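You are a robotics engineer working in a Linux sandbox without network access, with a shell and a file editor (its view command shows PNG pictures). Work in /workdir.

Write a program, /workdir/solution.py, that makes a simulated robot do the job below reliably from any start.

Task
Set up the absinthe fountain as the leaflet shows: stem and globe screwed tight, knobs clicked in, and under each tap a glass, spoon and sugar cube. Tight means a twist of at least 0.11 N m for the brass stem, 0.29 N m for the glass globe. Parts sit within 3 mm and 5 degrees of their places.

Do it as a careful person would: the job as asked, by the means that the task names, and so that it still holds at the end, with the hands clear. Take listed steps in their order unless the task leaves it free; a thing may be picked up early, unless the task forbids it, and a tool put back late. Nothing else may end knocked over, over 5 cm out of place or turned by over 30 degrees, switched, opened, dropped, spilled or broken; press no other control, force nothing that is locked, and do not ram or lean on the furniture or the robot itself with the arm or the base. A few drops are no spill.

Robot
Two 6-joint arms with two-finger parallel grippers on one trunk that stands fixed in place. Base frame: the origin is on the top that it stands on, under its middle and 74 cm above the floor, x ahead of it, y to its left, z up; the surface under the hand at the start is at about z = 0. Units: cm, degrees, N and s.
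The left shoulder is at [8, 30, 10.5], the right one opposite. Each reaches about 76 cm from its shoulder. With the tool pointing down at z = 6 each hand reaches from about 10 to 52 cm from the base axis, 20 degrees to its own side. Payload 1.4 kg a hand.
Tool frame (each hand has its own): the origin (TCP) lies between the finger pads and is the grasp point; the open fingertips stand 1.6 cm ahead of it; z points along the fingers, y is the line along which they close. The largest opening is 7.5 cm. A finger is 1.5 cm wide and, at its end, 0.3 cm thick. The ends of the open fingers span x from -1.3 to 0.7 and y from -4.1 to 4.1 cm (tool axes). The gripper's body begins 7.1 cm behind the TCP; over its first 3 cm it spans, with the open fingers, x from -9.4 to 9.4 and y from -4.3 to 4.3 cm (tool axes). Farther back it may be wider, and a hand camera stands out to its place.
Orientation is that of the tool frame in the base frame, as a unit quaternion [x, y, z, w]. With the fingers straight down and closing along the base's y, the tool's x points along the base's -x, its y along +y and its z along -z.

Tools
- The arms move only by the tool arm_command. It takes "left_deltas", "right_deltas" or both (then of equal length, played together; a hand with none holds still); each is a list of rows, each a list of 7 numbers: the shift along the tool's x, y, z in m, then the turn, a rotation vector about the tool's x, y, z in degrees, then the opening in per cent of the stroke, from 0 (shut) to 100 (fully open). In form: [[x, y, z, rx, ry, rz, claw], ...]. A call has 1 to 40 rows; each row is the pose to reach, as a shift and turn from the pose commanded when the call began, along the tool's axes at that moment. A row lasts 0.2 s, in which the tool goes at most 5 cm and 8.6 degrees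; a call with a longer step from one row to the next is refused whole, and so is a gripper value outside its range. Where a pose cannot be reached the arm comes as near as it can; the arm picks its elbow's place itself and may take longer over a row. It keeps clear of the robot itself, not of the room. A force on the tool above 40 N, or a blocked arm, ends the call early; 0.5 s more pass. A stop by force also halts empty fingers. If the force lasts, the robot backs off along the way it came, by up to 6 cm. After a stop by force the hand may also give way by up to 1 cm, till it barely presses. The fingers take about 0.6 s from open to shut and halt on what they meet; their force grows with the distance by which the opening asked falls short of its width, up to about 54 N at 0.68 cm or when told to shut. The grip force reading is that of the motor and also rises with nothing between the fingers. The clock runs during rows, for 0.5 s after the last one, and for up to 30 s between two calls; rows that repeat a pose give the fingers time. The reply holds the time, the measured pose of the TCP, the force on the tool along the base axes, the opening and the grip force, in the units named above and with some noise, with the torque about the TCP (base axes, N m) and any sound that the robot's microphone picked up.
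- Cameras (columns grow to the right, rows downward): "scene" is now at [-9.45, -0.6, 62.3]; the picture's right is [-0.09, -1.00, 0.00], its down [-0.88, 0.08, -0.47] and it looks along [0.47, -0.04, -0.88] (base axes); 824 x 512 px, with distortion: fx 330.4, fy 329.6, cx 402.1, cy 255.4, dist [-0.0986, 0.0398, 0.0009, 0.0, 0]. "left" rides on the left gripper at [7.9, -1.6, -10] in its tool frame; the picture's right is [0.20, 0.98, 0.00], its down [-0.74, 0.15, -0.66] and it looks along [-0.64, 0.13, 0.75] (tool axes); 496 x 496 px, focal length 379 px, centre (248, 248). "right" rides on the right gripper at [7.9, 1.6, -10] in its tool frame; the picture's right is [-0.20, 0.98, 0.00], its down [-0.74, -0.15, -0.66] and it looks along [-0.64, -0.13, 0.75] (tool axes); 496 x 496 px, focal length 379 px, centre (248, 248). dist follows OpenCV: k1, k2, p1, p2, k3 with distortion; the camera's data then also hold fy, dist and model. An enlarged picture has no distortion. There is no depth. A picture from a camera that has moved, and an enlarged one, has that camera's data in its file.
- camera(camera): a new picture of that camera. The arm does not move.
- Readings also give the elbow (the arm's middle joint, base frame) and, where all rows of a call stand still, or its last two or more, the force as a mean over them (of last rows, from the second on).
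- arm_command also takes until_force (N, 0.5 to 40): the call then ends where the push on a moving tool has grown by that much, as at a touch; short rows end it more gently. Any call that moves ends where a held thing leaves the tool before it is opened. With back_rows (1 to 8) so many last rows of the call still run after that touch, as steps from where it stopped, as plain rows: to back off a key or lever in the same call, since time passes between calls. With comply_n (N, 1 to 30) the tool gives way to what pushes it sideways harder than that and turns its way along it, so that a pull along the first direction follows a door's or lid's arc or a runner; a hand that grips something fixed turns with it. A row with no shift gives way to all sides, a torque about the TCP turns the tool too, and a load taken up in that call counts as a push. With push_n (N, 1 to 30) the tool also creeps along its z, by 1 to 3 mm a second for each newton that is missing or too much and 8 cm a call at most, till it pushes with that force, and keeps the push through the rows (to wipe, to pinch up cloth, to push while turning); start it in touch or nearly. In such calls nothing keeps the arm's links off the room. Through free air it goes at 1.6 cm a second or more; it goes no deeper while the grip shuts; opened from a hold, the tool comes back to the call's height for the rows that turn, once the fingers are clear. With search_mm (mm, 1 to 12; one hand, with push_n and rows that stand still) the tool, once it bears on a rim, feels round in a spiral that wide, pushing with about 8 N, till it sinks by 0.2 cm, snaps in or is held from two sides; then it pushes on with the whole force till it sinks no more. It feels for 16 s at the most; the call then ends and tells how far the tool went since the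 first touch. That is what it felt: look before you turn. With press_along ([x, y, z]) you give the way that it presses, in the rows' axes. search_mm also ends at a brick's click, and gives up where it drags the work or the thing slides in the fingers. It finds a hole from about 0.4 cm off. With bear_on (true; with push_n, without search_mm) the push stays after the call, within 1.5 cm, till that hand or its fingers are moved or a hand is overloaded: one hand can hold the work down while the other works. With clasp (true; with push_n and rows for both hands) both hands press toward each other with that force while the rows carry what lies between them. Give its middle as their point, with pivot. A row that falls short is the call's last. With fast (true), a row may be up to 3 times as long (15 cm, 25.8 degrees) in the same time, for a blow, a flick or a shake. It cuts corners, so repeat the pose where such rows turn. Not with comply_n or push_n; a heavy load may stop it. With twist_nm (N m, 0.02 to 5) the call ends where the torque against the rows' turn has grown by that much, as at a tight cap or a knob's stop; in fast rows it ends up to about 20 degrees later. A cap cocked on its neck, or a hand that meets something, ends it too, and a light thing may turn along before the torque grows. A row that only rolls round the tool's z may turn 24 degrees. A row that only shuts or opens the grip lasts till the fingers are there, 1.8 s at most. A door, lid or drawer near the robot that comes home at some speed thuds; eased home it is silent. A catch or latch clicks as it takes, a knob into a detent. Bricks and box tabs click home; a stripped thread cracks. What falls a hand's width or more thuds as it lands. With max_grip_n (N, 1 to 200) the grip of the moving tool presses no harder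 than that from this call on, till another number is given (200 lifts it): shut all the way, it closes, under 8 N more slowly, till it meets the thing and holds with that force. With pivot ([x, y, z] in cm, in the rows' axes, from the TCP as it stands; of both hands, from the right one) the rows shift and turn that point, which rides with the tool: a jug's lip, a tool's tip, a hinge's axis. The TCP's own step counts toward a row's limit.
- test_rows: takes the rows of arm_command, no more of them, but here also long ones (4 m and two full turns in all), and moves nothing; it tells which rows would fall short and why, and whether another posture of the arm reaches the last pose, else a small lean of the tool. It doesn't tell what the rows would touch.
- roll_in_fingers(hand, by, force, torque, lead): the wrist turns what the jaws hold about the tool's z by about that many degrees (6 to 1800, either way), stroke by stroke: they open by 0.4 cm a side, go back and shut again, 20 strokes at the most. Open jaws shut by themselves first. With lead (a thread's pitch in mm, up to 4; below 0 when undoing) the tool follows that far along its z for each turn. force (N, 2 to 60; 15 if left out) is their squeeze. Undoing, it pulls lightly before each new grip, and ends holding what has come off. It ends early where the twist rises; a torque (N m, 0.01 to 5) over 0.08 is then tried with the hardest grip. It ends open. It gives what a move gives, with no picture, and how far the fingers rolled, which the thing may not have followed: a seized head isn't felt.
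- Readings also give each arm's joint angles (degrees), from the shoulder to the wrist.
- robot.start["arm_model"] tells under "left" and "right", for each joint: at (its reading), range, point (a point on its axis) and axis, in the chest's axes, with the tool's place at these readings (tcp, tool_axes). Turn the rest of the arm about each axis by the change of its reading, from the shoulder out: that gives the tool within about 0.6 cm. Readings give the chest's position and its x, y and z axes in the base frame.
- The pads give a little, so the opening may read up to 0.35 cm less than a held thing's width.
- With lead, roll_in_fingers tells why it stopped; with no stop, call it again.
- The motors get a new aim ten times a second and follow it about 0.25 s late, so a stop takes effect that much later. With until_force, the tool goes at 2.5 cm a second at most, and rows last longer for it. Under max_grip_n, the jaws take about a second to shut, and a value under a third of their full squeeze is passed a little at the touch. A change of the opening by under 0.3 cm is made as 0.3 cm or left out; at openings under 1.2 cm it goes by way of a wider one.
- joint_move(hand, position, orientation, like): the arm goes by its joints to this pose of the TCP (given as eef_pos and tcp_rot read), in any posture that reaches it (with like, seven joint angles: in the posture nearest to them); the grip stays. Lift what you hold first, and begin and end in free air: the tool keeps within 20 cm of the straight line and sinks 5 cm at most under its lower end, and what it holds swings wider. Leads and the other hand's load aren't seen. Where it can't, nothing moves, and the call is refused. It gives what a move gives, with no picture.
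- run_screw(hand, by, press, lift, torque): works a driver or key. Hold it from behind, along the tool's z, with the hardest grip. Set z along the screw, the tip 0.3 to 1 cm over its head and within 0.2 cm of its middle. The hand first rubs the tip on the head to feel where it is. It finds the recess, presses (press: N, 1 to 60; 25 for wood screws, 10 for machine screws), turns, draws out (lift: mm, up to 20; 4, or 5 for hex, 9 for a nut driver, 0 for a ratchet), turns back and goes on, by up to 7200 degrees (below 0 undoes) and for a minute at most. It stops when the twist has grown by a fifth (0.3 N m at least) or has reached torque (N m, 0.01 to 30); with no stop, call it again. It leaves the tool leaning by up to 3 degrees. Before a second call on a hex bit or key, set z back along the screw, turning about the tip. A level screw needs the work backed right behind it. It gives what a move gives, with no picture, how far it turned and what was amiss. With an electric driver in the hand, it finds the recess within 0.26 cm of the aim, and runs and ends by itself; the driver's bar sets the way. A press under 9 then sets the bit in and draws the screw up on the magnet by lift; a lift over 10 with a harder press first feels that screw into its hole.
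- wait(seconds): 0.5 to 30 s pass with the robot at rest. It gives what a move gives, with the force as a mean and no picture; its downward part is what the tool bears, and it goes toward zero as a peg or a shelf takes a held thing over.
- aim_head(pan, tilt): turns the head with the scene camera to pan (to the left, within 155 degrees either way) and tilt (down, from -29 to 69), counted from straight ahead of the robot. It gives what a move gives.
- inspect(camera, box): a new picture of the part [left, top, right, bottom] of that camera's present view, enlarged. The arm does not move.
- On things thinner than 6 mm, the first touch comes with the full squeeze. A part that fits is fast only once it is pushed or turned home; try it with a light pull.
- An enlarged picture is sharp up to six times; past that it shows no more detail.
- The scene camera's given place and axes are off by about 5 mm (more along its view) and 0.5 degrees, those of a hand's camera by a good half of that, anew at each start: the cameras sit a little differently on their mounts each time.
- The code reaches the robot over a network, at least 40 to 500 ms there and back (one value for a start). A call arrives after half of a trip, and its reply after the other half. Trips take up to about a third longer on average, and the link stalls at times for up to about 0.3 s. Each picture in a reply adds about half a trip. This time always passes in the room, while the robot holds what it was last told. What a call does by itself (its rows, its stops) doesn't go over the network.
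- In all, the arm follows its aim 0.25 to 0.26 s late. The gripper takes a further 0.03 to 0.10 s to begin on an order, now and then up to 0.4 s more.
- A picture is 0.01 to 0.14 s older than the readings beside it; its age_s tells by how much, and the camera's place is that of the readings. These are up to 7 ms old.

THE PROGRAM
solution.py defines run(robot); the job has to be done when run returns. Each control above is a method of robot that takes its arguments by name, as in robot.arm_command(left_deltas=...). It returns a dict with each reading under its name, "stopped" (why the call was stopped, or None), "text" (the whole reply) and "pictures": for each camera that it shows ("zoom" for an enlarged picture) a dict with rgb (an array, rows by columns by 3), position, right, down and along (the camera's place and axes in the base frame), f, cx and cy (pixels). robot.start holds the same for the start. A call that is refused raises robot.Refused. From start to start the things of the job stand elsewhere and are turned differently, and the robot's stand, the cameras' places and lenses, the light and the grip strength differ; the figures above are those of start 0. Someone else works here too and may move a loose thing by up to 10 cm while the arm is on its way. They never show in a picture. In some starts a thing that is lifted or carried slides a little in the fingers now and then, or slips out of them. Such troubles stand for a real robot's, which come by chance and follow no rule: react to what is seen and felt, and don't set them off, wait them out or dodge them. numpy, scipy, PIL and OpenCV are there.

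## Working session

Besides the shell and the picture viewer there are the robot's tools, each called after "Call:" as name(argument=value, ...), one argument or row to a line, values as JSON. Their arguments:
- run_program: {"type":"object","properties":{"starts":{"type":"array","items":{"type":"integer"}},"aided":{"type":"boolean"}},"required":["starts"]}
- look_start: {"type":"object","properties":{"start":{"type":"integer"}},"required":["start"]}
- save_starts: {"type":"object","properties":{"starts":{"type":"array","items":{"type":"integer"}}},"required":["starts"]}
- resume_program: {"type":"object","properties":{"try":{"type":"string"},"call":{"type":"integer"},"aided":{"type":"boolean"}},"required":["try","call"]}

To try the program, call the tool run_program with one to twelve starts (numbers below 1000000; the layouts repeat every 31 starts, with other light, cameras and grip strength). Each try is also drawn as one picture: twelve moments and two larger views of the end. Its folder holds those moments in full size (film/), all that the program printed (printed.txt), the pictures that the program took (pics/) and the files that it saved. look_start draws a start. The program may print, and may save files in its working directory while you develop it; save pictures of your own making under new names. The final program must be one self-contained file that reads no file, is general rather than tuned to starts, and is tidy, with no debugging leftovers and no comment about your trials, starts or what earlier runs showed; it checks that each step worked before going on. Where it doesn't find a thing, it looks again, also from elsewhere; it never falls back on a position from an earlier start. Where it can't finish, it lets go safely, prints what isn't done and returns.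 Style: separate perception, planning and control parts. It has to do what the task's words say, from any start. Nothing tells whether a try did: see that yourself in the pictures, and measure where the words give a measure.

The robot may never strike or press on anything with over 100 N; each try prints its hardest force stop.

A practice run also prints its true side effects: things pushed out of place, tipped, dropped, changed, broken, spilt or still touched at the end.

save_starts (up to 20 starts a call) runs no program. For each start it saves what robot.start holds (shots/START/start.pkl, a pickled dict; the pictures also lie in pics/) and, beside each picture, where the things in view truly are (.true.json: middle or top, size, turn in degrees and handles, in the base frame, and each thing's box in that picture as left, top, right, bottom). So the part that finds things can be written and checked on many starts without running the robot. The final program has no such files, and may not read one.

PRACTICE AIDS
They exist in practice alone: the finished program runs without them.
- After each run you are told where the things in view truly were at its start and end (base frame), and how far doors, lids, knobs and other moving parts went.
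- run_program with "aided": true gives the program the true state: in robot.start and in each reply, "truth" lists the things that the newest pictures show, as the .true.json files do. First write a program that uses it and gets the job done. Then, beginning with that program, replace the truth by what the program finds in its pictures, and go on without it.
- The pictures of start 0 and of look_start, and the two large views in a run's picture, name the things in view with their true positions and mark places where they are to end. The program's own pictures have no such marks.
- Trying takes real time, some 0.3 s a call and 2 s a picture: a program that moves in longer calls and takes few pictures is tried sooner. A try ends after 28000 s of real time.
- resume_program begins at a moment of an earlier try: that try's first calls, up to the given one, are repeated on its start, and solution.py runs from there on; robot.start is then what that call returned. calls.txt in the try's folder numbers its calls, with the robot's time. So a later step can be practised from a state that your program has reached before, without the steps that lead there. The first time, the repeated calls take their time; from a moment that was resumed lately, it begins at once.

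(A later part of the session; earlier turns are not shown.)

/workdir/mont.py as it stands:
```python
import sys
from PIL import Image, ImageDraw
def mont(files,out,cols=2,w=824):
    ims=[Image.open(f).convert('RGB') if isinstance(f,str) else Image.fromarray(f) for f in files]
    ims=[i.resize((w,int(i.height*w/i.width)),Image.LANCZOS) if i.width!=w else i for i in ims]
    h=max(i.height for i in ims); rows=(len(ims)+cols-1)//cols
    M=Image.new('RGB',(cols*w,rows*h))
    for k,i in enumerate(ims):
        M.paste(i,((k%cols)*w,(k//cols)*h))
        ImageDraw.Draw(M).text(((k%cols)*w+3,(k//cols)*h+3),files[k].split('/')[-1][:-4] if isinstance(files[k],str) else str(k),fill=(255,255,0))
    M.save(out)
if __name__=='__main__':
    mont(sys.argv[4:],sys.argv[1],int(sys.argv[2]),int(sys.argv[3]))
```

```bash
cd /workdir && cat src/52_scout.py src/55_hands.py
```

```text
# ------------------------------------------------------------------------------------------------
# Control: looking for things
# ------------------------------------------------------------------------------------------------

REACH = np.array([(-3, -105), (70, 105)])   # two corners of the area that is searched
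HEAD_TILT = 55

# Things that are only kept clear of, and how many of each there may be.
FURNITURE = {"leaflet": 2, "stand": 1, "pick block": 1, "dish": 1, "block": 1}

# What is looked for, in this order, and the least likeness that counts.
LEAST = {"base": 0.55, "leaflet": 0.48, "stand": 0.42, "pick block": 0.42, "dish": 0.48, "block": 0.42,
         "globe": 0.33, "glass": 0.42, "stem": 0.58, "crossarm": 0.48, "lid": 0.46, "spoon": 0.6, "cube": 0.62,
         "knob": 0.48}


class Sight:
    """A camera's whole view with its tints, and a way to enlarge parts of it."""

    def __init__(self, view, enlarge):
        self.view, self.enlarge, self.table = view, enlarge, table_colour(view)
        self.maps, self.enlarged = tint_maps(view, self.table), []

    def closer(self, thing):
        """An enlarged view of a thing, with its tints."""
        corners = thing.corners()
        for view, maps in self.enlarged:
            pixels = view.project(corners)[0]
            if view.inside(pixels, 12).all() and np.ptp(pixels, axis=0).max() > 30:
                return view, maps
        view = self.enlarge(corners) or self.view
        self.enlarged.append((view, tint_maps(view, self.table)))
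        return self.enlarged[-1]

    def examine(self, thing, known):
        """Fits a thing that may be here, and tells its likeness. Promising parts are enlarged."""
        least, score = LEAST[thing.kind], 0
        for close in (False, True):
            view, maps = self.closer(thing) if close else (self.view, self.maps)
            stand(thing, thing.pose, 1.5 * grain(thing.kind), 8)
            Fit([(view, thing)], known, 0.25)
            score = likeness(view, maps, thing, known)
            if thing.kind not in PARTS or contrasts(view, maps, thing.kind, thing.pose, np.zeros((1, 3))) < least - 0.1:
                break
        return 0 if intrudes(thing, known, 0.8) else score

    def find(self, kind, known, attitudes, area=REACH):
        """The likeliest thing of a kind that is not known yet, and its likeness."""
        best = 0, None
        for thing in sightings(self.view, self.maps, kind, attitudes, area, known + [POLE], 4):
            best = max(best, (self.examine(thing, known), thing), key=lambda item: item[0])
            if best[0] > LEAST[kind] + 0.2:
                break
        return best


class Scout:
    """Keeps the list of the things on the table."""

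    def __init__(self, rig):
        self.rig, self.things, self.scores = rig, [], {}
        self.base = None

    def all(self, kind):
        return [thing for thing in self.things if thing.kind == kind]

    def missing(self):
        return [kind for kind, count in PARTS.items() if len(self.all(kind)) < count]

    def pan_to(self, point):
        return float(np.clip(heading(point - [-3, 0, 0]), -75, 75))

    def head_sight(self, pan):
        rig = self.rig
        rig.aim_head(pan, HEAD_TILT)
        frame = Frame(rig.head_frame().pose)
        return Sight(rig.head_view(frame), functools.partial(rig.head_view, frame))

    def gather(self, sight, kinds):
        """Adds what a sight shows of these kinds. A better match replaces a doubtful one."""
        for kind in kinds:
            count = (PARTS | FURNITURE).get(kind, 1)
            area = np.maximum(REACH, [45, -105]) if kind == "leaflet" else REACH
            for _ in range(count):
                doubtful = [thing for thing in self.all(kind) if self.scores[thing] < LEAST[kind] + 0.15]
                rival = min(doubtful, key=self.scores.get, default=None) if len(self.all(kind)) == count else None
                if len(self.all(kind)) == count and rival is None:
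                    break
                score, thing = sight.find(kind, [t for t in self.things if t is not rival], RESTS[kind][:1], area)
                if score < self.scores.get(rival, LEAST[kind]):
                    break
                self.things[:] = [t for t in self.things if t is not rival] + [thing]
                self.scores[thing] = score
        self.add_rest(sight)

    def add_rest(self, sight):
        """The spoons hide most of their rest, so it is fitted from where they lie."""
        spoons = self.all("spoon")
        if len(spoons) == 2 and not self.all("rest"):
            pose = pose_of(spoons[0].pose[:3, :3], (spoons[0].position + spoons[1].position) / 2)
            rest = Thing("rest", Frame())
            stand(rest, pose @ shift(0, -1, -REST_HEIGHT) @ rot_z(90), 0.4, 3)
            Fit([(sight.closer(rest)[0], rest)], self.things)
            self.things.append(rest)

    def find_base(self):
        """Finds the base, turns the head to it, and calibrates the head's camera by it."""
        for pan in (0, -50, 50):
            if not self.all("base"):
                self.gather(self.head_sight(pan), ["base"])
        if not self.all("base"):
            raise Setback("the base was not found")
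        rig, self.base = self.rig, self.all("base")[0]
        rig.aim_head(self.pan_to(self.base.position), HEAD_TILT)
        frame = rig.head_frame()
        stand(self.base, self.base.pose, 3, 3)
        Fit([(rig.head_view(frame, self.base.corners()), self.base)])
        rig.head_error, rig.home_pan = inverse(rig.head_pose) @ frame.pose, rig.pan
        stand(self.base, shift(*self.base.position[:2], 0) @ rot_z(heading(self.base.pose[:3, 0])), 0.01, 0.03)

    def survey(self, kinds):
        """Looks ahead and to both sides of the base."""
        for side in (0, -45, 45):
            self.gather(self.head_sight(self.pan_to(self.base.position + [0, side, 0])), kinds)
        self.rig.aim_head(self.rig.home_pan, HEAD_TILT)


# ------------------------------------------------------------------------------------------------
# Control: looking, taking, carrying and letting go
# ------------------------------------------------------------------------------------------------

def slip(pose, slide, turn):
    """Covariance of a pose in the tool frame for a thing that may have slid and turned between the pads."""
    return scatter((slide, slide / 3, slide, turn / 3, turn, turn / 3), inverse(pose))


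class Hands:
    """Moves things about, steered by the cameras."""

    def __init__(self, rig, planner):
        self.rig, self.planner, self.things = rig, planner, planner.things
        self.base = next(thing for thing in self.things if thing.kind == "base")
        self.calibrated = set()

    # Looking

    def views(self, arm, points=None, close=None):
        """New views: the head's, enlarged round `points`, the hand's, and that enlarged round `close`."""
        views = [] if points is None else [self.rig.head_view(self.rig.head_frame(), points)]
        views.append(self.rig.hand_view(arm))
        if close is not None:
            views.append(self.rig.hand_view(arm, close))
        return [view for view in views if view]

    def look(self, arm, wanted, views):
        """Fits the wanted things, and with them the hand's true pose, to the views."""
        arm.loosen()
        arm.lens.reset(spread=(0.02, 0.05))
        fit = Fit([(view, thing) for view in views for thing in wanted], self.things)
        arm.learn()
        arm.lens.reset(arm.lens.expected)
        for thing in wanted:
            if thing.frame.covariance is not None:
                thing.frame.reset(spread=thing.frame.posterior + 0.002 * thing.frame.covariance)
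        return fit

    def calibrate(self, arm):
        """Finds the hand camera's place from the fingers, and the arm's errors from views of the base."""
        random = np.random.default_rng(0)
        count, centre = 4000, self.base.middle
        tools = (rot_z(random.uniform(-180, 180, count)) @ rot_y(random.uniform(115, 185, count))
                 @ rot_z(random.normal(0, 12, count)))
        sight = tools[:, :3, :3] @ arm.mount[:3, :3] @ unit([0, -0.33, 1])
        reach = random.uniform(24, 60, count)
        tools[:, :3, 3] = centre - reach[:, None] * sight - tools[:, :3, :3] @ arm.mount[:3, 3]
        q = arm.solve(tools)
        good = (self.planner.space(arm).clearance(q, OPENING) > 3.4) & (joint_room(q) > 6) & (sight[:, 2] < -0.3)
        q = q[good][np.argsort(reach[good])[:60]]
        visited, fingers = [], []
        for _ in range(5) if len(q) else ():
            apart = [norm(q - v) for v in visited] or [-norm(q - q.mean(0))]
            visited.append(q[np.min(apart, 0).argmax()])
            self.travel(arm, visited[-1], opening=OPENING)
            arm.lens.reset(arm.lens.pose, (0.3, 0.25))
            view = self.rig.hand_view(arm)
            view.blockers = [arm.palm]
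            if Fit([(view, arm.fingers())]).traces:
                fingers.append(to_twist(inverse(arm.mount) @ arm.lens.pose))
            arm.lens.reset(arm.mount @ from_twist(np.median(fingers or [np.zeros(6)], 0)))
            self.look(arm, [self.base], self.views(arm))
        self.calibrated.add(arm)

    def look_in_hand(self, arm, guides=(), points=None, close=None):
        """Finds how the held thing sits in the fingers, among the things that guide it."""
        thing, frame = arm.held, arm.held.frame
        if arm.width < arm.grip.width / 2:
            raise Setback(f"the {thing.kind} has left the hand")
        views = self.views(arm, thing.corners() if points is None else points, close)
        frame.reset(spread=frame.covariance + slip(frame.pose, 0.03, 0.4))
        self.look(arm, [*guides, thing], views)
        best = agreement(views, thing, self.things)[0], frame.pose, frame.covariance
        for slide, turn in ((0.3, 5), (0.8, 15)):
            frame.reset(best[1], slip(best[1], slide, turn))
            Fit([(view, thing) for view in views], self.things)
            borne = agreement(views, thing, self.things)[0]
            if borne > best[0] + 0.07:
                best = borne, frame.pose, frame.posterior
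            if best[0] > 0.65:
                break
        frame.reset(*best[1:])
        if best[0] < 0.4:
            raise Setback(f"the {thing.kind} is not seen in the hand")

    # Moving

    def travel(self, arm, goal, level=False, opening=None, pace=1.0):
        """Goes to a posture by a clear way; `level` keeps the held thing upright where it can."""
        load = upright = None
        width = arm.width if arm.held else max(arm.width, opening or 0)
        if arm.held:
            load = apply(arm.held.frame.pose, arm.held.shape.skin)
            upright = arm.held.frame.pose[:3, 2] if level else None
        things = [thing for thing in self.things if thing is not arm.held] + self.rig.other(arm).body()
        search = functools.partial(Space(arm, things).path, arm.posture(), goal, width, load)
        legs = search(upright) or (search() if level else None)
        if legs is None:
            raise Setback(f"the {arm.name} arm has no clear way")
        self.rig.follow(arm, legs, pace, 3, opening)

    def park(self, arm):
        if norm(arm.q - PARKED) > 8:
            self.travel(arm, PARKED)

    def bring_out(self, arm):
        self.park(self.rig.other(arm))
        if arm not in self.calibrated:
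            self.calibrate(arm)

    def reach(self, thing, hold, guides=()):
        """Brings the open fingers round a thing."""
        arm, grip, grasp = hold
        self.travel(arm, arm.solve(thing.pose @ grasp @ shift(0, 0, -grip.back)), opening=grip.opening)
        if thing.frame.parent is None:
            stand(thing, thing.pose, 0.4, 5)
        if self.look(arm, [*guides, thing], self.views(arm, thing.corners())).support(thing) < 0.55:
            raise Setback(f"the {thing.kind} is not where it was")
        self.rig.glide(arm, thing.pose @ grasp @ shift(0, 0, -grip.back / 2))
        self.rig.glide(arm, thing.pose @ grasp, 0.25, 0.1)
        arm.grip = grip

    def shut_on(self, thing, hold):
        arm, grip, _ = hold
        self.rig.grip(arm, 0, grip.force)
        if abs(arm.width - grip.width + 0.15) > 0.45:
            raise Setback(f"the fingers did not close on the {thing.kind}")

    def take(self, thing, hold):
        """Takes a thing and lifts it."""
        arm = hold.arm
        self.reach(thing, hold)
        self.shut_on(thing, hold)
        arm.held = thing
        pose = inverse(arm.present()) @ thing.pose
        thing.frame.parent = arm.frame
        thing.frame.reset(pose, slip(pose, 0.15, 3))
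        self.rig.glide(arm, shift(0, 0, LIFT + 0.4) @ arm.present(), within=0.4)
        self.look_in_hand(arm)

    def carry(self, arm, goal):
        """Carries the held thing to above the handiest of a goal's poses, and returns that one."""
        thing = arm.held
        grasp = inverse(thing.frame.pose)
        costs = self.planner.goal_costs(self.planner.space(arm, thing), arm.grip, goal, grasp[None])[0]
        if np.isinf(costs).all():
            raise Setback(f"the {thing.kind} cannot be put in place as it is held")
        goal = goal.only(costs.argmin())
        level = thing.kind == "glass" and lean(thing.pose) < 20
        self.travel(arm, arm.solve(shift(0, 0, goal.lift) @ goal.pose @ grasp), level, pace=0.7)
        return goal

    def line_up(self, arm, goal, height, guides, within=0.08):
        """Brings the held thing to this height straight above its goal, as the cameras show it."""
        thing = arm.held
        for attempt in range(8):
            points = np.vstack([thing.corners(), apply(goal.pose, thing.shape.corners)])
            self.look_in_hand(arm, guides, points)
            aim = shift(0, 0, height) @ goal.pose
            miss = norm((thing.position - aim[:3, 3]) * [1, 1, 0.3])
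            if miss < within * (1 + attempt / 5) and gap(thing.pose, aim)[1] < 1.2:
                return
            self.rig.glide(arm, aim @ inverse(thing.frame.pose), 0.25, 0.06)
        raise Setback(f"the {thing.kind} could not be lined up")

    def lower(self, arm, goal, height):
        self.rig.glide(arm, shift(0, 0, height) @ goal.pose @ inverse(arm.held.frame.pose), 0.15, 0.08)

    def height_over(self, arm, goal):
        return arm.held.position[2] - goal.pose[2, 3]

    def feel_in(self, arm, goal, rim, enough):
        """Lowers the held thing into a close fit, circling under a light push wherever it catches."""
        seat = goal.pose @ inverse(arm.held.frame.pose)
        self.rig.glide(arm, shift(0, 0, rim - 0.15) @ seat, 0.15)
        angles, radius, lead = np.linspace(0, 4 * np.pi, 17)[1:], 0.1, 0
        while radius < 0.6:
            before = self.height_over(arm, goal)
            if before < enough:
                self.rig.relax(arm)
                return True
            radii = radius * np.minimum(np.minimum(angles, angles[-1] - angles) / 2, 1)
            heights = np.maximum(before - lead * angles / angles[-1], 0)
            postures = arm.solve(shift(radii * np.cos(angles), radii * np.sin(angles), heights) @ seat)
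            self.rig.rows(arm, arm.pressing(postures, arm.held.position, 2), touching=True)
            sunk = before - self.height_over(arm, goal)
            radius, lead = (0.06, min(2 * sunk, 0.6)) if sunk > 0.07 else (radius + 0.12, 0)
            if sunk > 0.07 and before - sunk < rim - 0.25:
                seat = shift(0, 0, sunk - before) @ arm.present()
        return False

    def let_go(self, arm, pose=None, parent=None):
        """Opens the fingers and draws the hand back. The thing is taken to rest at `pose`."""
        if arm.held:
            stand(arm.held, arm.held.pose if pose is None else pose, 0.25, 4, parent)
        self.rig.rows(arm, [self.rig.aim(arm)] * 3, np.linspace(arm.width, arm.grip.opening, 4)[1:])
        arm.held = None
        self.rig.glide(arm, arm.present() @ shift(0, 0, -arm.grip.back - 0.3), 0.3)

    def set_down(self, arm, goal, height=0.03):
        """Lowers the held thing onto its goal and lets go."""
        guides = [self.base] if goal.base else []
        self.line_up(arm, goal, 0.7, guides, 0.08 if goal.base else 0.4)
        self.lower(arm, goal, height)
        self.let_go(arm, goal.pose, goal.base and goal.base.frame)

    def bring(self, thing, goal):
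        """Carries a thing to above its goal, setting it down and taking it anew where that is needed."""
        for _ in range(8):
            route = self.planner.route(thing, goal)
            if route is None:
                break
            arm = route.hold.arm
            fresh = arm not in self.calibrated
            self.bring_out(arm)
            if fresh:
                continue
            self.take(thing, route.hold)
            route = self.planner.route(thing, goal, held=Hold(arm, arm.grip, inverse(thing.frame.pose)))
            if route is None:
                break
            where = self.carry(arm, route.first_stop)
            if route.first_stop is goal:
                return arm, where
            self.set_down(arm, where)
        raise Setback(f"no way was found to bring the {thing.kind} to its place")

    def click(self, knob, guides):
        """Pushes a knob home with the shut fingertips, harder and harder till it snaps."""
        hold = self.planner.push(knob)
        if hold is None:
            raise Setback("the knob cannot be pushed")
        arm = hold.arm
        self.bring_out(arm)
        self.reach(knob, hold, guides)
        touch = shift(0, 0, -HOVER) @ knob.pose @ hold.grasp
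        self.rig.glide(arm, touch, 0.15)
        q, snapped = arm.solve(touch), False
        for force in range(8, 37, 4):
            if snapped := "snap" in self.rig.ease(arm, arm.pressing(q, knob.position, force))["text"]:
                break
        self.rig.ease(arm, q)
        self.rig.glide(arm, shift(0, 0, 2 * HOVER) @ touch, 0.15)
        self.let_go(arm)
        return snapped

    def screw(self, thing, torque, guides):
        """Turns a part down its thread stroke by stroke, till it holds against this torque."""
        hold, span = self.planner.stroke(thing)
        if hold is None:
            raise Setback(f"the {thing.kind} cannot be turned")
        rig, arm = self.rig, hold.arm
        self.bring_out(arm)
        self.reach(thing, hold, guides)
        stroke = arm.solve(thing.pose @ rot_z(-np.linspace(0, span, span // 5 + 1)) @ hold.grasp)
        seated = False
        for _ in range(5 * 360 // span):
            self.shut_on(thing, hold)
            if not seated:
                seated = rig.rows(arm, list(stroke[1:]), touching=True, twist_nm=0.08)["stopped"]
            elif self.tighten(thing, hold, span, torque):
                return self.let_go(arm)
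            else:
                seated = False
            back = stroke[norm(stroke - arm.posture()).argmin()::-1]
            rig.grip(arm, hold.grip.opening)
            rig.rows(arm, [*back, back[-1], back[-1]], touching=True)
        raise Setback(f"the {thing.kind} did not come tight")

    def tighten(self, thing, hold, span, torque):
        """Twists a gripped part harder and harder, without pushing it aside, till the wrist reads this torque."""
        arm, _, grasp = hold
        axis, readings = apply(thing.pose, grasp[2, 3] * UP), [0]
        for twist in np.arange(0.3, 3.5, 0.1):
            angle = -heading((inverse(thing.pose) @ arm.present() @ inverse(grasp))[:3, 0])
            q = arm.solve(thing.pose @ rot_z(-angle) @ grasp)
            if angle > span or min(readings[-2:]) >= torque:
                break
            readings.append(self.rig.ease(arm, arm.pressing(q, axis, 5, twist))[arm.name + "_torque"][2])
        self.rig.ease(arm, arm.pressing(q, axis, 0, 0.2))
        return min(readings[-2:]) >= torque
```

```bash
cd /workdir && cat exp/harness.py dev.py exp/e19.py exp/c6.py exp/sv.py; ls exp; ls runs | tail -20
```

```text
# ---- development harness ----
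import pickle,os,time,sys,traceback
np.set_printoptions(precision=2,suppress=True,linewidth=200)
KIND={'marble base':'base','brass stem':'stem','brass crossarm':'crossarm','green tap knob':'knob','absinthe glass':'glass','glass globe':'globe','brass lid':'lid','slotted spoon':'spoon','sugar cube':'cube','small wooden block':'block','spoon rest':'rest','sugar dish':'dish','pick block':'pick block'}
class Spy:
    def __init__(s,robot): s.r=robot; s.start=robot.start; s.Refused=robot.Refused; s.n=0; s.truth=[]; s.last=robot.start; s.verbose=False
    def __getattr__(s,name):
        if name.startswith('__'): raise AttributeError(name)
        def f(**k):
            s.n+=1; r=getattr(s.r,name)(**k); s.last=r
            if r.get('truth'): s.truth=r['truth']
            if r.get('stopped'): print(f'   [{s.n}] stopped:',r['stopped'])
            x=[l for l in r.get('text','').split('\n') if l and not l.startswith(('left_','right_','left joints','right joints','stops so','chest','head','time','stopped'))]
            if x and name=='arm_command': print(f'   [{s.n}] NOTE',x)
            return r
        return f
def draw(view,things,others=()):
    im=view.rgb.copy()
    for th in things:
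        t=Trace(view,th,list(others)+list(things),300)
        if len(t):
            for p,r in zip(view.project(t.points())[0]-.5,t.rim): cv2.circle(im,(int(p[0]*16),int(p[1]*16)),11,(0,255,255) if r else (255,0,255),-1,cv2.LINE_AA,4)
    return im
_Fit=Fit; SPY=None; T0=time.time()
class Fit(_Fit):
    quiet=False
    def __init__(s,pairs,others=(),*a,**k):
        before={id(t):t.pose for _,t in pairs}; t0=time.time()
        super().__init__(pairs,others,*a,**k)
        if SPY is None or Fit.quiet: return
        views=list({id(v):v for v,_ in pairs}.values()); os.makedirs('fits',exist_ok=True)
        ims=[draw(v,[t for w,t in pairs if w is v],s.others) for v in views[:3]]; h=max(i.shape[0] for i in ims)
        os.path.exists(f'fits/{SPY.n:04d}.jpg') or cv2.imwrite(f'fits/{SPY.n:04d}.jpg',np.hstack([np.pad(i,((0,h-i.shape[0]),(0,0),(0,0))) for i in ims])[...,::-1])
        things=list({id(t):t for _,t in pairs}.values())
        print(file=open('fits.txt','a'),*[f'   [{SPY.n}] fit {time.time()-t0:.1f}s'],*[f"{t.kind} {'/'.join('%.2f'%s.support(t,v) for v in views)} moved {gap(before[id(t)],t.pose)[0]:.2f},{gap(before[id(t)],t.pose)[1]:.1f};" for t in things],*[f'tool {to_twist(inverse(a.frame.expected)@a.frame.pose)*[1,1,1,57,57,57]}' for a in RIG.arms if a.frame in s.frames])
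_agreement=agreement
def agreement(views,thing,others):
    r=_agreement(views,thing,others)
    if not Fit.quiet: print(f'        agreement {thing.kind} {r[0]:.2f} seen {r[1]:.2f}',file=open('fits.txt','a'))
    return r
def true_things(robot,rig):
    s=int(os.getcwd().split('start')[-1])%31
    truth=pickle.load(open(f'/workdir/data/survey{s}.pkl','rb'))[0]; things=[]
    for t in truth:
        k=KIND.get(t['name']); c=np.array(t['centre'])
        if k is None: continue
        if k in('stem','knob'): T=shift(*c)@rot_z(t['yaw'])@rot_y(t['tilt'])@shift(0,0,-t['size'][2]/2)
        else: T=shift(c[0],c[1],t['foot_top_z'][0])@rot_z(t['yaw'])@shift(0,2.38*(k=='spoon'),0)
        th=Thing(k,Frame()); stand(th,T,.1,1); things.append(th)
    y0=[t.position[1] for t in things if t.kind=='block'][0]
    things.append(Thing('leaflet',Frame(shift(53,y0+22.5,0))))
    base=[t for t in things if t.kind=='base'][0]; base.frame.reset(spread=(.02,.05))
    rig.aim_head(heading(base.position-[-3,0,0]),55); F=rig.head_frame()
    Fit([(rig.head_view(F,base.corners()),base)]); rig.head_error=inverse(rig.head_pose)@F.pose; rig.home_pan=rig.pan; stand(base,base.frame.expected,.01,.03)
    Fit.quiet=True
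    for th in things:
        if th.kind=='knob':
            V=rig.head_view(rig.head_frame(),th.corners()); best=(0,th.pose); c=th.middle
            for yaw in range(0,360,30) if V else ():
                stand(th,shift(*c)@rot_z(yaw)@rot_y(93)@shift(0,0,-1.8),.15,12); sp=Fit([(V,th)]).support(th)
                if sp>best[0]: best=(sp,th.pose)
            stand(th,best[1],.1,2)
    Fit.quiet=False
    return things
def table_of(things):
    pts=np.array([t.position[:2] for t in things if t.kind in GRIPS or t.kind in('base','block','rest','dish')]); h=ConvexHull(pts).equations
    g=np.array(list(itertools.product(np.arange(14,52,4.),np.arange(-100,100,4.))))
    return g[(g@h[:,:2].T+h[:,2]).max(1)<3]
def save(name,*objs):
    r=RIG.robot; RIG.robot=None; pickle.dump((SPY.n,objs),open(f'{name}.pkl','wb')); RIG.robot=r; print(f'   [{SPY.n}] checkpoint',name)
def load(path,robot):
    global RIG,SPY
    SPY=Spy(robot); SPY.n,objs=pickle.load(open('/workdir/runs/'+path,'rb')); RIG=objs[0].rig; RIG.robot=SPY; RIG._note(robot.start); return objs
def begin(robot):
    global RIG,SPY
    SPY=Spy(robot); RIG=Rig(SPY); RIG.park_both(); things=true_things(robot,RIG); return Hands(RIG,Planner(RIG.arms,things,table_of(things),RIG.head_pose[:3,3]))
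def tr(name):
    SPY.camera(camera='scene'); return [(t['centre'],t['yaw'],t['tilt']) for t in SPY.truth if name in t['name']]
def feel(arm,r,tag=''):
    n=arm.name; print(f'   [{SPY.n}] {tag} tcp',arm.present()[:3,3],'F',r.get(n+'_mean force',r[n+'_contact_force']),'M',r[n+'_torque'],'w',arm.width,r[n+'_finger_force'])
import types; _m=types.ModuleType('sol'); sys.modules['sol']=_m
for _n,_v in list(globals().items()):
    if isinstance(_v,type) and _v.__module__==__name__: _v.__module__='sol'; setattr(_m,_v.__name__,_v)
def pick(H,kind,goal):
    c=[(r.cost,i,t) for i,t in enumerate(H.things) if t.kind==kind and t.frame.parent is None for r in [H.planner.route(t,goal)] if r]
    return min(c)[2]
def rel(H,name):
    SPY.camera(camera='scene'); b=[t for t in SPY.truth if 'marble' in t['name']][0]; B=inverse(shift(*b['centre'][:2],0)@rot_z(b['yaw']))
    return b['centre'],b['yaw'],[(apply(B,t['centre']).round(2).tolist(),round(wrap(t['yaw']-b['yaw']),1),t['tilt']) for t in SPY.truth if name in t['name'] and norm(apply(B,t['centre'])[:2])<14]
def run(robot):
    try: main(robot)
    except Exception as e:
        tb=e.__traceback__; loc={}; H=None
        while tb:
            f=tb.tb_frame; print('  at',f.f_code.co_name,tb.tb_lineno); tb=tb.tb_next
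            v={k:x for k,x in f.f_locals.items() if isinstance(x,(np.ndarray,Thing,Goal,Arm,Hands,float,int,bool))}; loc[f.f_code.co_name]=v
            H=next((x for x in v.values() if isinstance(x,Hands)),H)
        print('FAILED',repr(e)); save('crash',H,loc)
"""development helpers: load the sources into one namespace"""
import glob, pickle, time, os, sys
import numpy as np
np.set_printoptions(precision=2,suppress=True,linewidth=200)
for _f in sorted(glob.glob('/workdir/src/[0-9]*.py')):
    exec(compile(open(_f).read(),_f,'exec'),globals())
from PIL import Image
from mont import mont
KIND={'marble base':'base','brass stem':'stem','brass crossarm':'crossarm','green tap knob':'knob','absinthe glass':'glass','glass globe':'globe','brass lid':'lid','slotted spoon':'spoon','sugar cube':'cube'}
def draw(view,things,others=(),scale=1,color=None):
    im=cv2.resize(view.rgb,None,fx=scale,fy=scale,interpolation=cv2.INTER_CUBIC)
    for th in things:
        t=Trace(view,th,list(others)+list(things),400)
        if not len(t): continue
        for p,r in zip(view.project(t.points())[0]*scale-.5,t.rim):
            cv2.circle(im,(int(p[0]*16),int(p[1]*16)),12,color or ((0,255,255) if r else (255,0,255)),-1,cv2.LINE_AA,4)
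    return im
def true_pose(t):
    k=KIND[t['name']]; c=np.array(t['centre'],float)
    if k in('stem','knob'): return None
    T=shift(c[0],c[1],c[2]-t['size'][2]/2 if t['foot_top_z'][0]>.2 else 0)@rot_z(t['yaw'])
    return T@shift(0,2.38,0) if k=='spoon' else T
import types; _m=types.ModuleType('sol'); sys.modules['sol']=_m
for _n,_v in list(globals().items()):
    if isinstance(_v,type): setattr(_m,_v.__name__,_v)
def crash(run,name='crash'): return pickle.load(open(f'/workdir/runs/{run}/{name}.pkl','rb'))[1]
_examine=Sight.examine
def _ex(s,thing,known):
    r=_examine(s,thing,known); print(f'[{SPY.n}] {thing.kind} {r:.2f}',thing.middle[:2].round(1),file=open('cands.txt','a')); return r
Sight.examine=_ex
def main(robot):
    global RIG,SPY
    SPY=Spy(robot); RIG=Rig(SPY); RIG.park_both(); Fit.quiet=True; S=Scout(RIG); t0=time.time(); S.find_base(); S.survey(list(LEAST)[1:])
    s=int(os.getcwd().split('start')[-1])%31; truth=pickle.load(open(f'/workdir/data/survey{s}.pkl','rb'))[0]; out=[]
    for t in S.things:
        e=min([norm(t.middle-u['centre']) for u in truth if KIND.get(u['name'])==t.kind],default=99)
        out.append(f'{t.kind[:5]} {S.scores.get(t,0):.2f}'+(f' e{e:.1f}' if e<3 else str(t.middle[:2].round())))
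    print(SPY.n,'%.0fs'%(time.time()-t0),'MISSING',S.missing(),*out,sep='|')
    ims=[draw(RIG.head_view(Frame(RIG.head_frame().pose)),S.things)]
    cv2.imwrite('found.jpg',np.vstack(ims)[...,::-1]); RIG.robot=None; pickle.dump((S.things,RIG),open('found.pkl','wb'))
from sv import *
class FakeRobot:
    class Refused(Exception): pass
    def __init__(s,n):
        s.O=Old(n); s.k=1; st=pickle.load(open(f'/workdir/shots/{n}/start.pkl','rb')); s.start=dict(s.O.reply,pictures=st['pictures']); s.start['head pan, tilt']=(99,0); s.n=0
    def aim_head(s,pan,tilt): s.k=int(np.clip(round(pan/55)+1,0,2)); return dict(s.O.reply,**{'head pan, tilt':(pan,tilt)})
    def camera(s,camera): return {'pictures':{'scene':unpack(s.O.data[s.k][1])}}
    def inspect(s,camera,box):
        s.n+=1; d=s.O.data[s.k]
        if box[2]-box[0]>330: return {'pictures':{'zoom':unpack(d[2])}}
        i=int(np.clip(round(((box[0]+box[2])/2-150)/262),0,2)); j=int(np.clip(round(((box[1]+box[3])/2-93)/163),0,2)); return {'pictures':{'zoom':unpack(d[3][3*i+j])}}
if os.environ.get("V"):
    _e=Sight.examine
    def ex(s,t,k):
        r=_e(s,t,k); print("   ",t.kind,round(r,2),t.middle,len(s.enlarged)); return r
    Sight.examine=ex
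for n in map(int,sys.argv[1:]):
    R=FakeRobot(n); rig=Rig(R); S=Scout(rig); t0=time.time(); S.find_base(); S.survey(list(LEAST)[1:]); out=[]
    for t in S.things:
        e=min([norm(t.middle-u['centre']) for u in R.O.truth if KIND.get(u['name'])==t.kind],default=99)
        out.append(f'{t.kind[:5]} {S.scores.get(t,0):.2f}'+(f' e{e:.1f}' if e<3 else str(t.middle[:2].round())))
    print(n,R.n,'%.0fs'%(time.time()-t0),'MISSING',S.missing(),*out,sep='|')
"""old survey data as views and true things"""
from dev import *
KIND.update({'small wooden block':'block','spoon rest':'rest','sugar dish':'dish','pick block':'pick block'})
def unpack(p): return dict(p,rgb=cv2.imdecode(p['rgb'],1))
class Old:
    def __init__(s,n):
        s.truth,s.data,s.reply,_=pickle.load(open(f'/workdir/data/survey{n}.pkl','rb')); s.arms=[Arm('left',1),Arm('right',-1)]
        for a in s.arms: a.read(s.reply)
        s.block=[t for a in s.arms for t in a.body()]; s.head=Frame(np.eye(4),None); s.frames=[Frame(camera_pose(d[1])) for d in s.data]
    def view(s,k,j=None):
        p=unpack(s.data[k][2] if j is None else s.data[k][3][j]); return View(p,Frame(inverse(camera_pose(s.data[k][1]))@camera_pose(p),None,s.frames[k]),s.block)
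    def things(s):
        out=[]
        for t in s.truth:
            k=KIND.get(t['name']); c=np.array(t['centre'])
            if k is None: continue
            if k in('stem','knob'): T=shift(*c)@rot_z(t['yaw'])@rot_y(t['tilt'])@shift(0,0,-t['size'][2]/2)
            else: T=shift(c[0],c[1],t['foot_top_z'][0])@rot_z(t['yaw'])@shift(0,2.38*(k=='spoon'),0)
            th=Thing(k,Frame()); stand(th,T,.05,.5); out.append(th)
        return out
    def calibrate(s,things):
        base=things[0]; 
        for k in(1,0,2):
            F=s.frames[k]; F.reset(spread=(.5,.5,1,.5,.5,.5)); V=s.view(k); Fit([(V,t) for t in things if t.kind in('base','globe','glass','lid','crossarm')],things); F.reset()
c1.py
c2.py
c3.py
c4.py
c5.py
c6.py
d1.py
d2.py
e1.py
e10.py
e11.py
e12.py
e13.py
e14.py
e15.py
e16.py
e17.py
e18.py
e19.py
e2.py
e3.py
e4.py
e5.py
e6.py
e7.py
e8.py
e9.py
f1.py
f2.py
f3.py
f4.py
f5.py
f6.py
feas1.py
feas2.py
feas3.py
g1.py
g2.py
g3.py
h1.py
harness.py
m1.py
m2.py
m3.py
shapefit.py
sv.py
v2.py
v3.py
v4.py
v5.py
world.py
026_start3
027_start3
028_start3
029_start3
030_start3
031_start3
032_start3
033_start3
034_start3
035_start3
036_start3
037_start3
038_start3
039_start0
039_start11
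039_start6
040_start0
040_start11
040_start4
040_start6
```

```bash
cd /workdir && cat exp/e18.py; echo ------; cat exp/e17.py; echo ------; cat exp/e16.py; echo -----; cat exp/e15.py; echo ------; cat exp/feas3.py exp/world.py; cat runs/040_start6/cands.txt; ls runs/040_start6 runs/040_start6/pics
```

```text
def main(robot):
    H,th,gl=load('033_start3/c.pkl',robot); rig=H.rig; top=BOSS_TOP+STEM_COLLAR
    e=rig.ease
    def ease(arm,q,**k):
        r=e(arm,q,**k); print('  ',r[arm.name+'_torque'][2],r[arm.name+'_contact_force'],end=''); return r
    rig.ease=ease
    gl.frame.reset(shift(0,0,-.17)@gl.frame.pose,(.03,.2)); H.screw(gl,.5,[H.base]); del rig.ease; print(rel(H,'globe'),rel(H,'crossarm')[2]); stand(gl,shift(0,0,top+3-gl.position[2])@gl.pose,.05,1,H.base.frame); save('a',H,th,gl)
    P=shift(0,0,GLOBE_HEIGHT-LID_PLUG)
    goal=Goal([P@shift(0,0,2.8*np.sin(np.radians(l)))@TURNS['lid']@rot_y(-l) for l in(0,6,12)],gl,2,np.repeat([0,2,5],36)); lid=pick(H,'lid',goal)
    arm,g=H.bring(lid,goal); H.line_up(arm,g,1.1,[H.base,gl]); print(rel(H,'lid')[2],apply(inverse(H.base.pose),lid.middle),lean(g.pose)); save('b',H,th,gl,arm,g,lid)
    H.lower(arm,g,.1); print(rel(H,'lid')[2]); H.let_go(arm,g.pose,gl.frame); print(rel(H,'lid')[2]); H.park(arm); save('c',H)
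------
def main(robot):
    H,th,gl,hold,span=load('034_start3/s12.pkl',robot); rig=H.rig; arm=hold.arm; n=arm.name
    def st(tag):
        r=SPY.last; g=rel(H,'globe'); b=[t for t in SPY.truth if 'marble' in t['name']][0]
        print(tag,r.get(n+'_mean force',r[n+'_contact_force']),r[n+'_torque'][2],g[:2],g[2][0][1:],[t['yaw'] for t in SPY.truth if 'crossarm' in t['name'] or 'stem' in t['name']],b['tilt'],apply(inverse(gl.pose),arm.present()[:3,3]),round(ang(),1))
    gl.frame.reset(shift(0,0,-.3)@gl.frame.pose); grasp=hold.grasp@shift(0,0,.3)
    def ang(): return -heading((inverse(gl.pose)@arm.present()@inverse(grasp))[:3,0])
    def path(a,b,step): return arm.solve(gl.pose@rot_z(-np.linspace(a,b,int(abs(b-a)/step)+1))@grasp)
    p=path(0,90,5); arm.aim=None; rig.glide(arm,arm.tool(p[0]),.5,.1)
    rig.grip(arm,0,45); st('shut')
    try: rig.rows(arm,list(p[1:]),0,True,twist_nm=.08)
    except Setback: pass
    st('stop'); print([t for t in SPY.truth if 'globe' in t['name']]); save('a',H,th,gl,hold,span); axis=apply(gl.pose,[0,0,grasp[2,3]])
    for tw in(.4,.6,.8,.8,1,1,1.2,1.2,1.4,1.4,1.6,1.6,1.8,1.8,2,2,2.3,2.6,0):
        q=arm.solve(gl.pose@rot_z(-ang())@grasp)
        rig.ease(arm,arm.pressing(q,axis,5,tw)); r=SPY.wait(seconds=.6); e=np.linalg.solve(arm._screws(arm.posture(),axis),STIFFNESS*np.radians(arm.aim-arm.posture())); st(f'{tw} {e[[0,1,2,5]]}')
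------
def main(robot):
    H,th,gl=load('033_start3/c.pkl',robot); rig=H.rig
    hold,span=H.planner.stroke(gl); arm=hold.arm; n=arm.name; print('stroke',n,span,hold.grasp[:3,3],lean(hold.grasp)); H.bring_out(arm); H.reach(gl,hold,[H.base])
    angles=np.linspace(0,span,span//6+1); path=arm.solve(gl.pose@rot_z(-angles)@hold.grasp); print(path[0],path[-1])
    for i in range(14):
        save(f's{i}',H,th,gl,hold,span)
        r0=rig.rows(arm,[path[0]],0,True,max_grip_n=10)
        r=rig.rows(arm,list(path[1:])+[path[-1]],0,True)
        g=rel(H,'globe'); print(i,r[n+'_finger_force'],r[n+'_width'],r[n+'_contact_force'],r[n+'_torque'][2],g,[(t['yaw']) for t in SPY.truth if 'crossarm' in t['name'] or 'stem' in t['name']],[t['foot_top_z'] for t in SPY.truth if 'globe' in t['name']])
        rig.rows(arm,[path[-1]]*2+list(path[::-1][1:])+[path[0]],hold.grip.opening,True)
-----
def main(robot):
    H,th=load('032_start3/b.pkl',robot); rig=H.rig; stem=[t for t in H.things if t.kind=='stem'][0]; top=BOSS_TOP+STEM_COLLAR
    th.frame.reset(spread=(.03,.03,.03,.3,.3,3))
    goal=Goal(shift(-SOCKET_X,0,SOCKET_TOP-KNOB_PIN)@TURNS['knob'],th,2.6); kn=pick(H,'knob',goal)
    arm,g=H.bring(kn,goal); th.frame.reset(spread=(.03,.03,.03,.3,.3,3)); H.line_up(arm,g,1.7,[H.base,th],.05); print(rel(H,'knob')[2],rel(H,'crossarm')[2])
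    for h in (1.2,.7,.2): H.lower(arm,g,h)
    print(H.height_over(arm,g),rel(H,'knob')[2]); H.let_go(arm,g.pose,th.frame); print(H.click(kn,[H.base,th]),rel(H,'knob')[2],rel(H,'crossarm')[2]); save('a',H,th)
    goal=Goal(shift(0,0,top+3.3)@TURNS['globe'],H.base,2); gl=pick(H,'globe',goal)
    arm,g=H.bring(gl,goal); th.frame.reset(spread=(.03,.03,.03,.3,.3,3)); H.line_up(arm,g,1.15,[H.base,th,stem]); print(rel(H,'globe')[2],apply(inverse(H.base.pose),gl.middle)); save('b',H,th,arm,g,gl)
    print(H.feel_in(arm,g,.75,.25),H.height_over(arm,g),SPY.n,rel(H,'globe'),rel(H,'crossarm')[2])
    H.let_go(arm,g.pose,H.base.frame); print(rel(H,'globe')); save('c',H,th,gl)
------
from world import *
print({k:[(round(lean(p),1),p[:3,3]) for p in v] for k,v in RESTS.items() if k in('stem','knob','glass')})
seed=int(sys.argv[1]); rng=np.random.default_rng(seed)
for s in range(16):
    rig=FakeRig(); things=world(s); base=things[0]; done=[]; out=[]; t0=time.time()
    for th in things:
        if th.kind=='knob' or (seed and th.kind=='stem' and 0): th.frame.reset(shift(*th.middle[:2],0)@rot_z(rng.uniform(0,360))@RESTS[th.kind][0])
    PL=Planner(rig.arms,things,table_of(things),np.array([-9,0,62.]))
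    flip=180 if s in(2,5,6,8,9,13,14) else 0
    for kind,P,lift in goals(flip):
        ths=[t for t in things if t.kind==kind and t not in done]
        if not ths: continue
        th=ths[0]; goal=goal_of(base,kind,P,lift); txt=''
        for i in range(5):
            r=PL.route(th,goal)
            if r is None: txt+='!!!'; break
            cost,(arm,grip,grasp),where=r; txt+=arm.name[0] if grip.firm else arm.name[0].upper()
            if where is goal: break
            th.frame.reset(where.pose)
        done.append(th); th.frame.reset(base.pose@P); out.append(kind[:3]+':'+txt)
    print('%2d'%s,*out,'%.1fs'%(time.time()-t0))
from dev import *
KIND.update({'small wooden block':'block','spoon rest':'rest','sugar dish':'dish','pick block':'pick block'})
class FakeRig:
    def __init__(s):
        s.arms=[Arm('left',1),Arm('right',-1)]; s.head_pose=shift(-9,0,62)
        for a in s.arms:
            a.q=PARKED.copy(); a.reading=a.as_read(a.q); a.width=7.5; a.frame.reset(a.present())
    def other(s,a): return s.arms[a is s.arms[0]]
def world(s):
    truth=pickle.load(open(f'/workdir/data/survey{s}.pkl','rb'))[0]; things=[]
    for t in truth:
        k=KIND.get(t['name']); c=np.array(t['centre'])
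        if k is None: continue
        if k in('stem','knob'): T=shift(*c)@rot_z(t['yaw'])@rot_y(t['tilt'])@shift(0,0,-t['size'][2]/2)
        else: T=shift(c[0],c[1],t['foot_top_z'][0])@rot_z(t['yaw'])@shift(0,2.38*(k=='spoon'),0)
        th=Thing(k,Frame()); stand(th,T,.1,1); things.append(th)
    b=[t.position[1] for t in things if t.kind=='block']
    things.append(Thing('leaflet',Frame(shift(53,(b[0] if b else -71.5)+22.5,0))))
    return things
def goals(base,flip=0):
    R=rot_z(flip); top=BOSS_TOP+STEM_COLLAR
    g=[('stem',shift(0,0,STUD_TOP),6,shift(0,0,BOSS_TOP))]
    for x in(-1,1): g.append(('glass',shift(x*RING_X,0,SLAB_TOP),0,None))
    for x in(-1,1): g.append(('spoon',R@shift(x*RING_X,0,SLAB_TOP+GLASS_HEIGHT),0,None))
    for x in(-1,1): g.append(('cube',shift(x*RING_X,0,SLAB_TOP+GLASS_HEIGHT+.2),0,None))
    g.append(('crossarm',shift(0,0,top),0,None))
    for x in(-1,1): g.append(('knob',shift(x*SOCKET_X,0,top+SOCKET_TOP-KNOB_PIN),0,None))
    g.append(('globe',shift(0,0,BOSS_TOP+STEM_TOP),4,shift(0,0,top+3)))
    g.append(('lid',shift(0,0,top+3+GLOBE_HEIGHT-LID_PLUG),0,None))
    return g
top=BOSS_TOP+STEM_COLLAR
def goals(flip=0):
    g=[('stem',shift(0,0,4.35),2.3)]
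    for x in(-1,1): g.append(('glass',shift(x*RING_X,0,SLAB_TOP),2))
    for x in(-1,1): g.append(('spoon',shift(x*RING_X,0,SLAB_TOP+GLASS_HEIGHT)@rot_z(flip),1.5))
    for x in(-1,1): g.append(('cube',shift(x*RING_X,0,SLAB_TOP+GLASS_HEIGHT+.2),1.5))
    g.append(('crossarm',shift(0,0,top),5.3))
    for x in(-1,1): g.append(('knob',shift(x*SOCKET_X,0,top+SOCKET_TOP-KNOB_PIN),2.6))
    g.append(('globe',shift(0,0,top+3.3),2))
    g.append(('lid',shift(0,0,top+3+GLOBE_HEIGHT-LID_PLUG),2))
    return g
def why(space,grip,tools,lift,n=3):
    arm=space.arm; rows=[]; sh=tools.shape[:2]; tools=tools.reshape(-1,4,4); st=[(0,0,grip.opening),(0,lift,grip.width),(grip.back,0,grip.opening)]
    qs=[arm.solve(shift(0,0,u)@tools@shift(0,0,-b)) for b,u,w in st]
    room=np.min([np.minimum(joint_room(q),80-np.abs(np.nan_to_num(q[:,4]))) for q in qs],0)
    ok=np.flatnonzero(room>1.6)
    if not len(ok): i=room.argmax(); print('    ',arm.name,'ik only: room %.1f'%room[i],divmod(i,sh[1]),[q[i].round() for q in qs]); return
    g=np.array([space.clearance(q[ok],s[2]) for q,s in zip(qs,st)])
    for k in np.argsort(-g.min(0))[:n]:
        i=ok[k]; j=g[:,k].argmin(); fr=[(Space(arm,[t]).clearance(qs[j][i],st[j][2])[0],t.kind) for t in space.things]; own=Space(arm,[]).clearance(qs[j][i],st[j][2])[0]
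        print('    ',arm.name,divmod(int(i),sh[1]),'room %.1f'%room[i],g[:,k],qs[j][i].round(),'own %.2f'%own,[(round(a,1),b) for a,b in fr if a<own-1e-3 and a<.6])
def table_of(things):
    pts=np.array([t.position[:2] for t in things if t.kind in GRIPS or t.kind in('base','block','rest','dish')]); h=ConvexHull(pts).equations
    g=np.array(list(itertools.product(np.arange(14,52,4.),np.arange(-100,100,4.))))
    return g[(g@h[:,:2].T+h[:,2]).max(1)<3]
def goal_of(base,kind,P,lift):
    t=TURNS[kind]
    if kind=='lid': return Goal([P@shift(0,0,2.8*np.sin(np.radians(l)))@t@rot_y(-l) for l in(0,6,12)],base,lift,np.repeat([0,2,5],36))
    return Goal(P@t,base,lift)
[7] base 0.54 [29.5 18.3]
[7] base 0.29 [30.5 28. ]
[7] base 0.54 [29.5 18.3]
[7] base 0.41 [59.  15.5]
[10] base 0.31 [29.9 18.4]
[10] base 0.47 [63.8  7.9]
[10] base 0.13 [38.9  9.9]
[10] base 0.05 [57.8  7.2]
[13] base 0.53 [29.2 18.1]
[13] base 0.53 [29.2 18.1]
[13] base 0.27 [30.1 27.5]
[13] base 0.40 [67.1  6.3]
runs/040_start6:
calls.txt
cands.txt
crash.pkl
film
film.png
pics
printed.txt
solution.py

runs/040_start6/pics:
000_left.json
000_left.png
000_right.json
000_right.png
000_scene.json
000_scene.png
008_scene.json
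008_scene.png
009_zoom.json
009_zoom.png
011_scene.json
011_scene.png
012_zoom.json
012_zoom.png
014_scene.json
014_scene.png
015_zoom.json
015_zoom.png
```

View /workdir/runs/040_start11/found.jpg

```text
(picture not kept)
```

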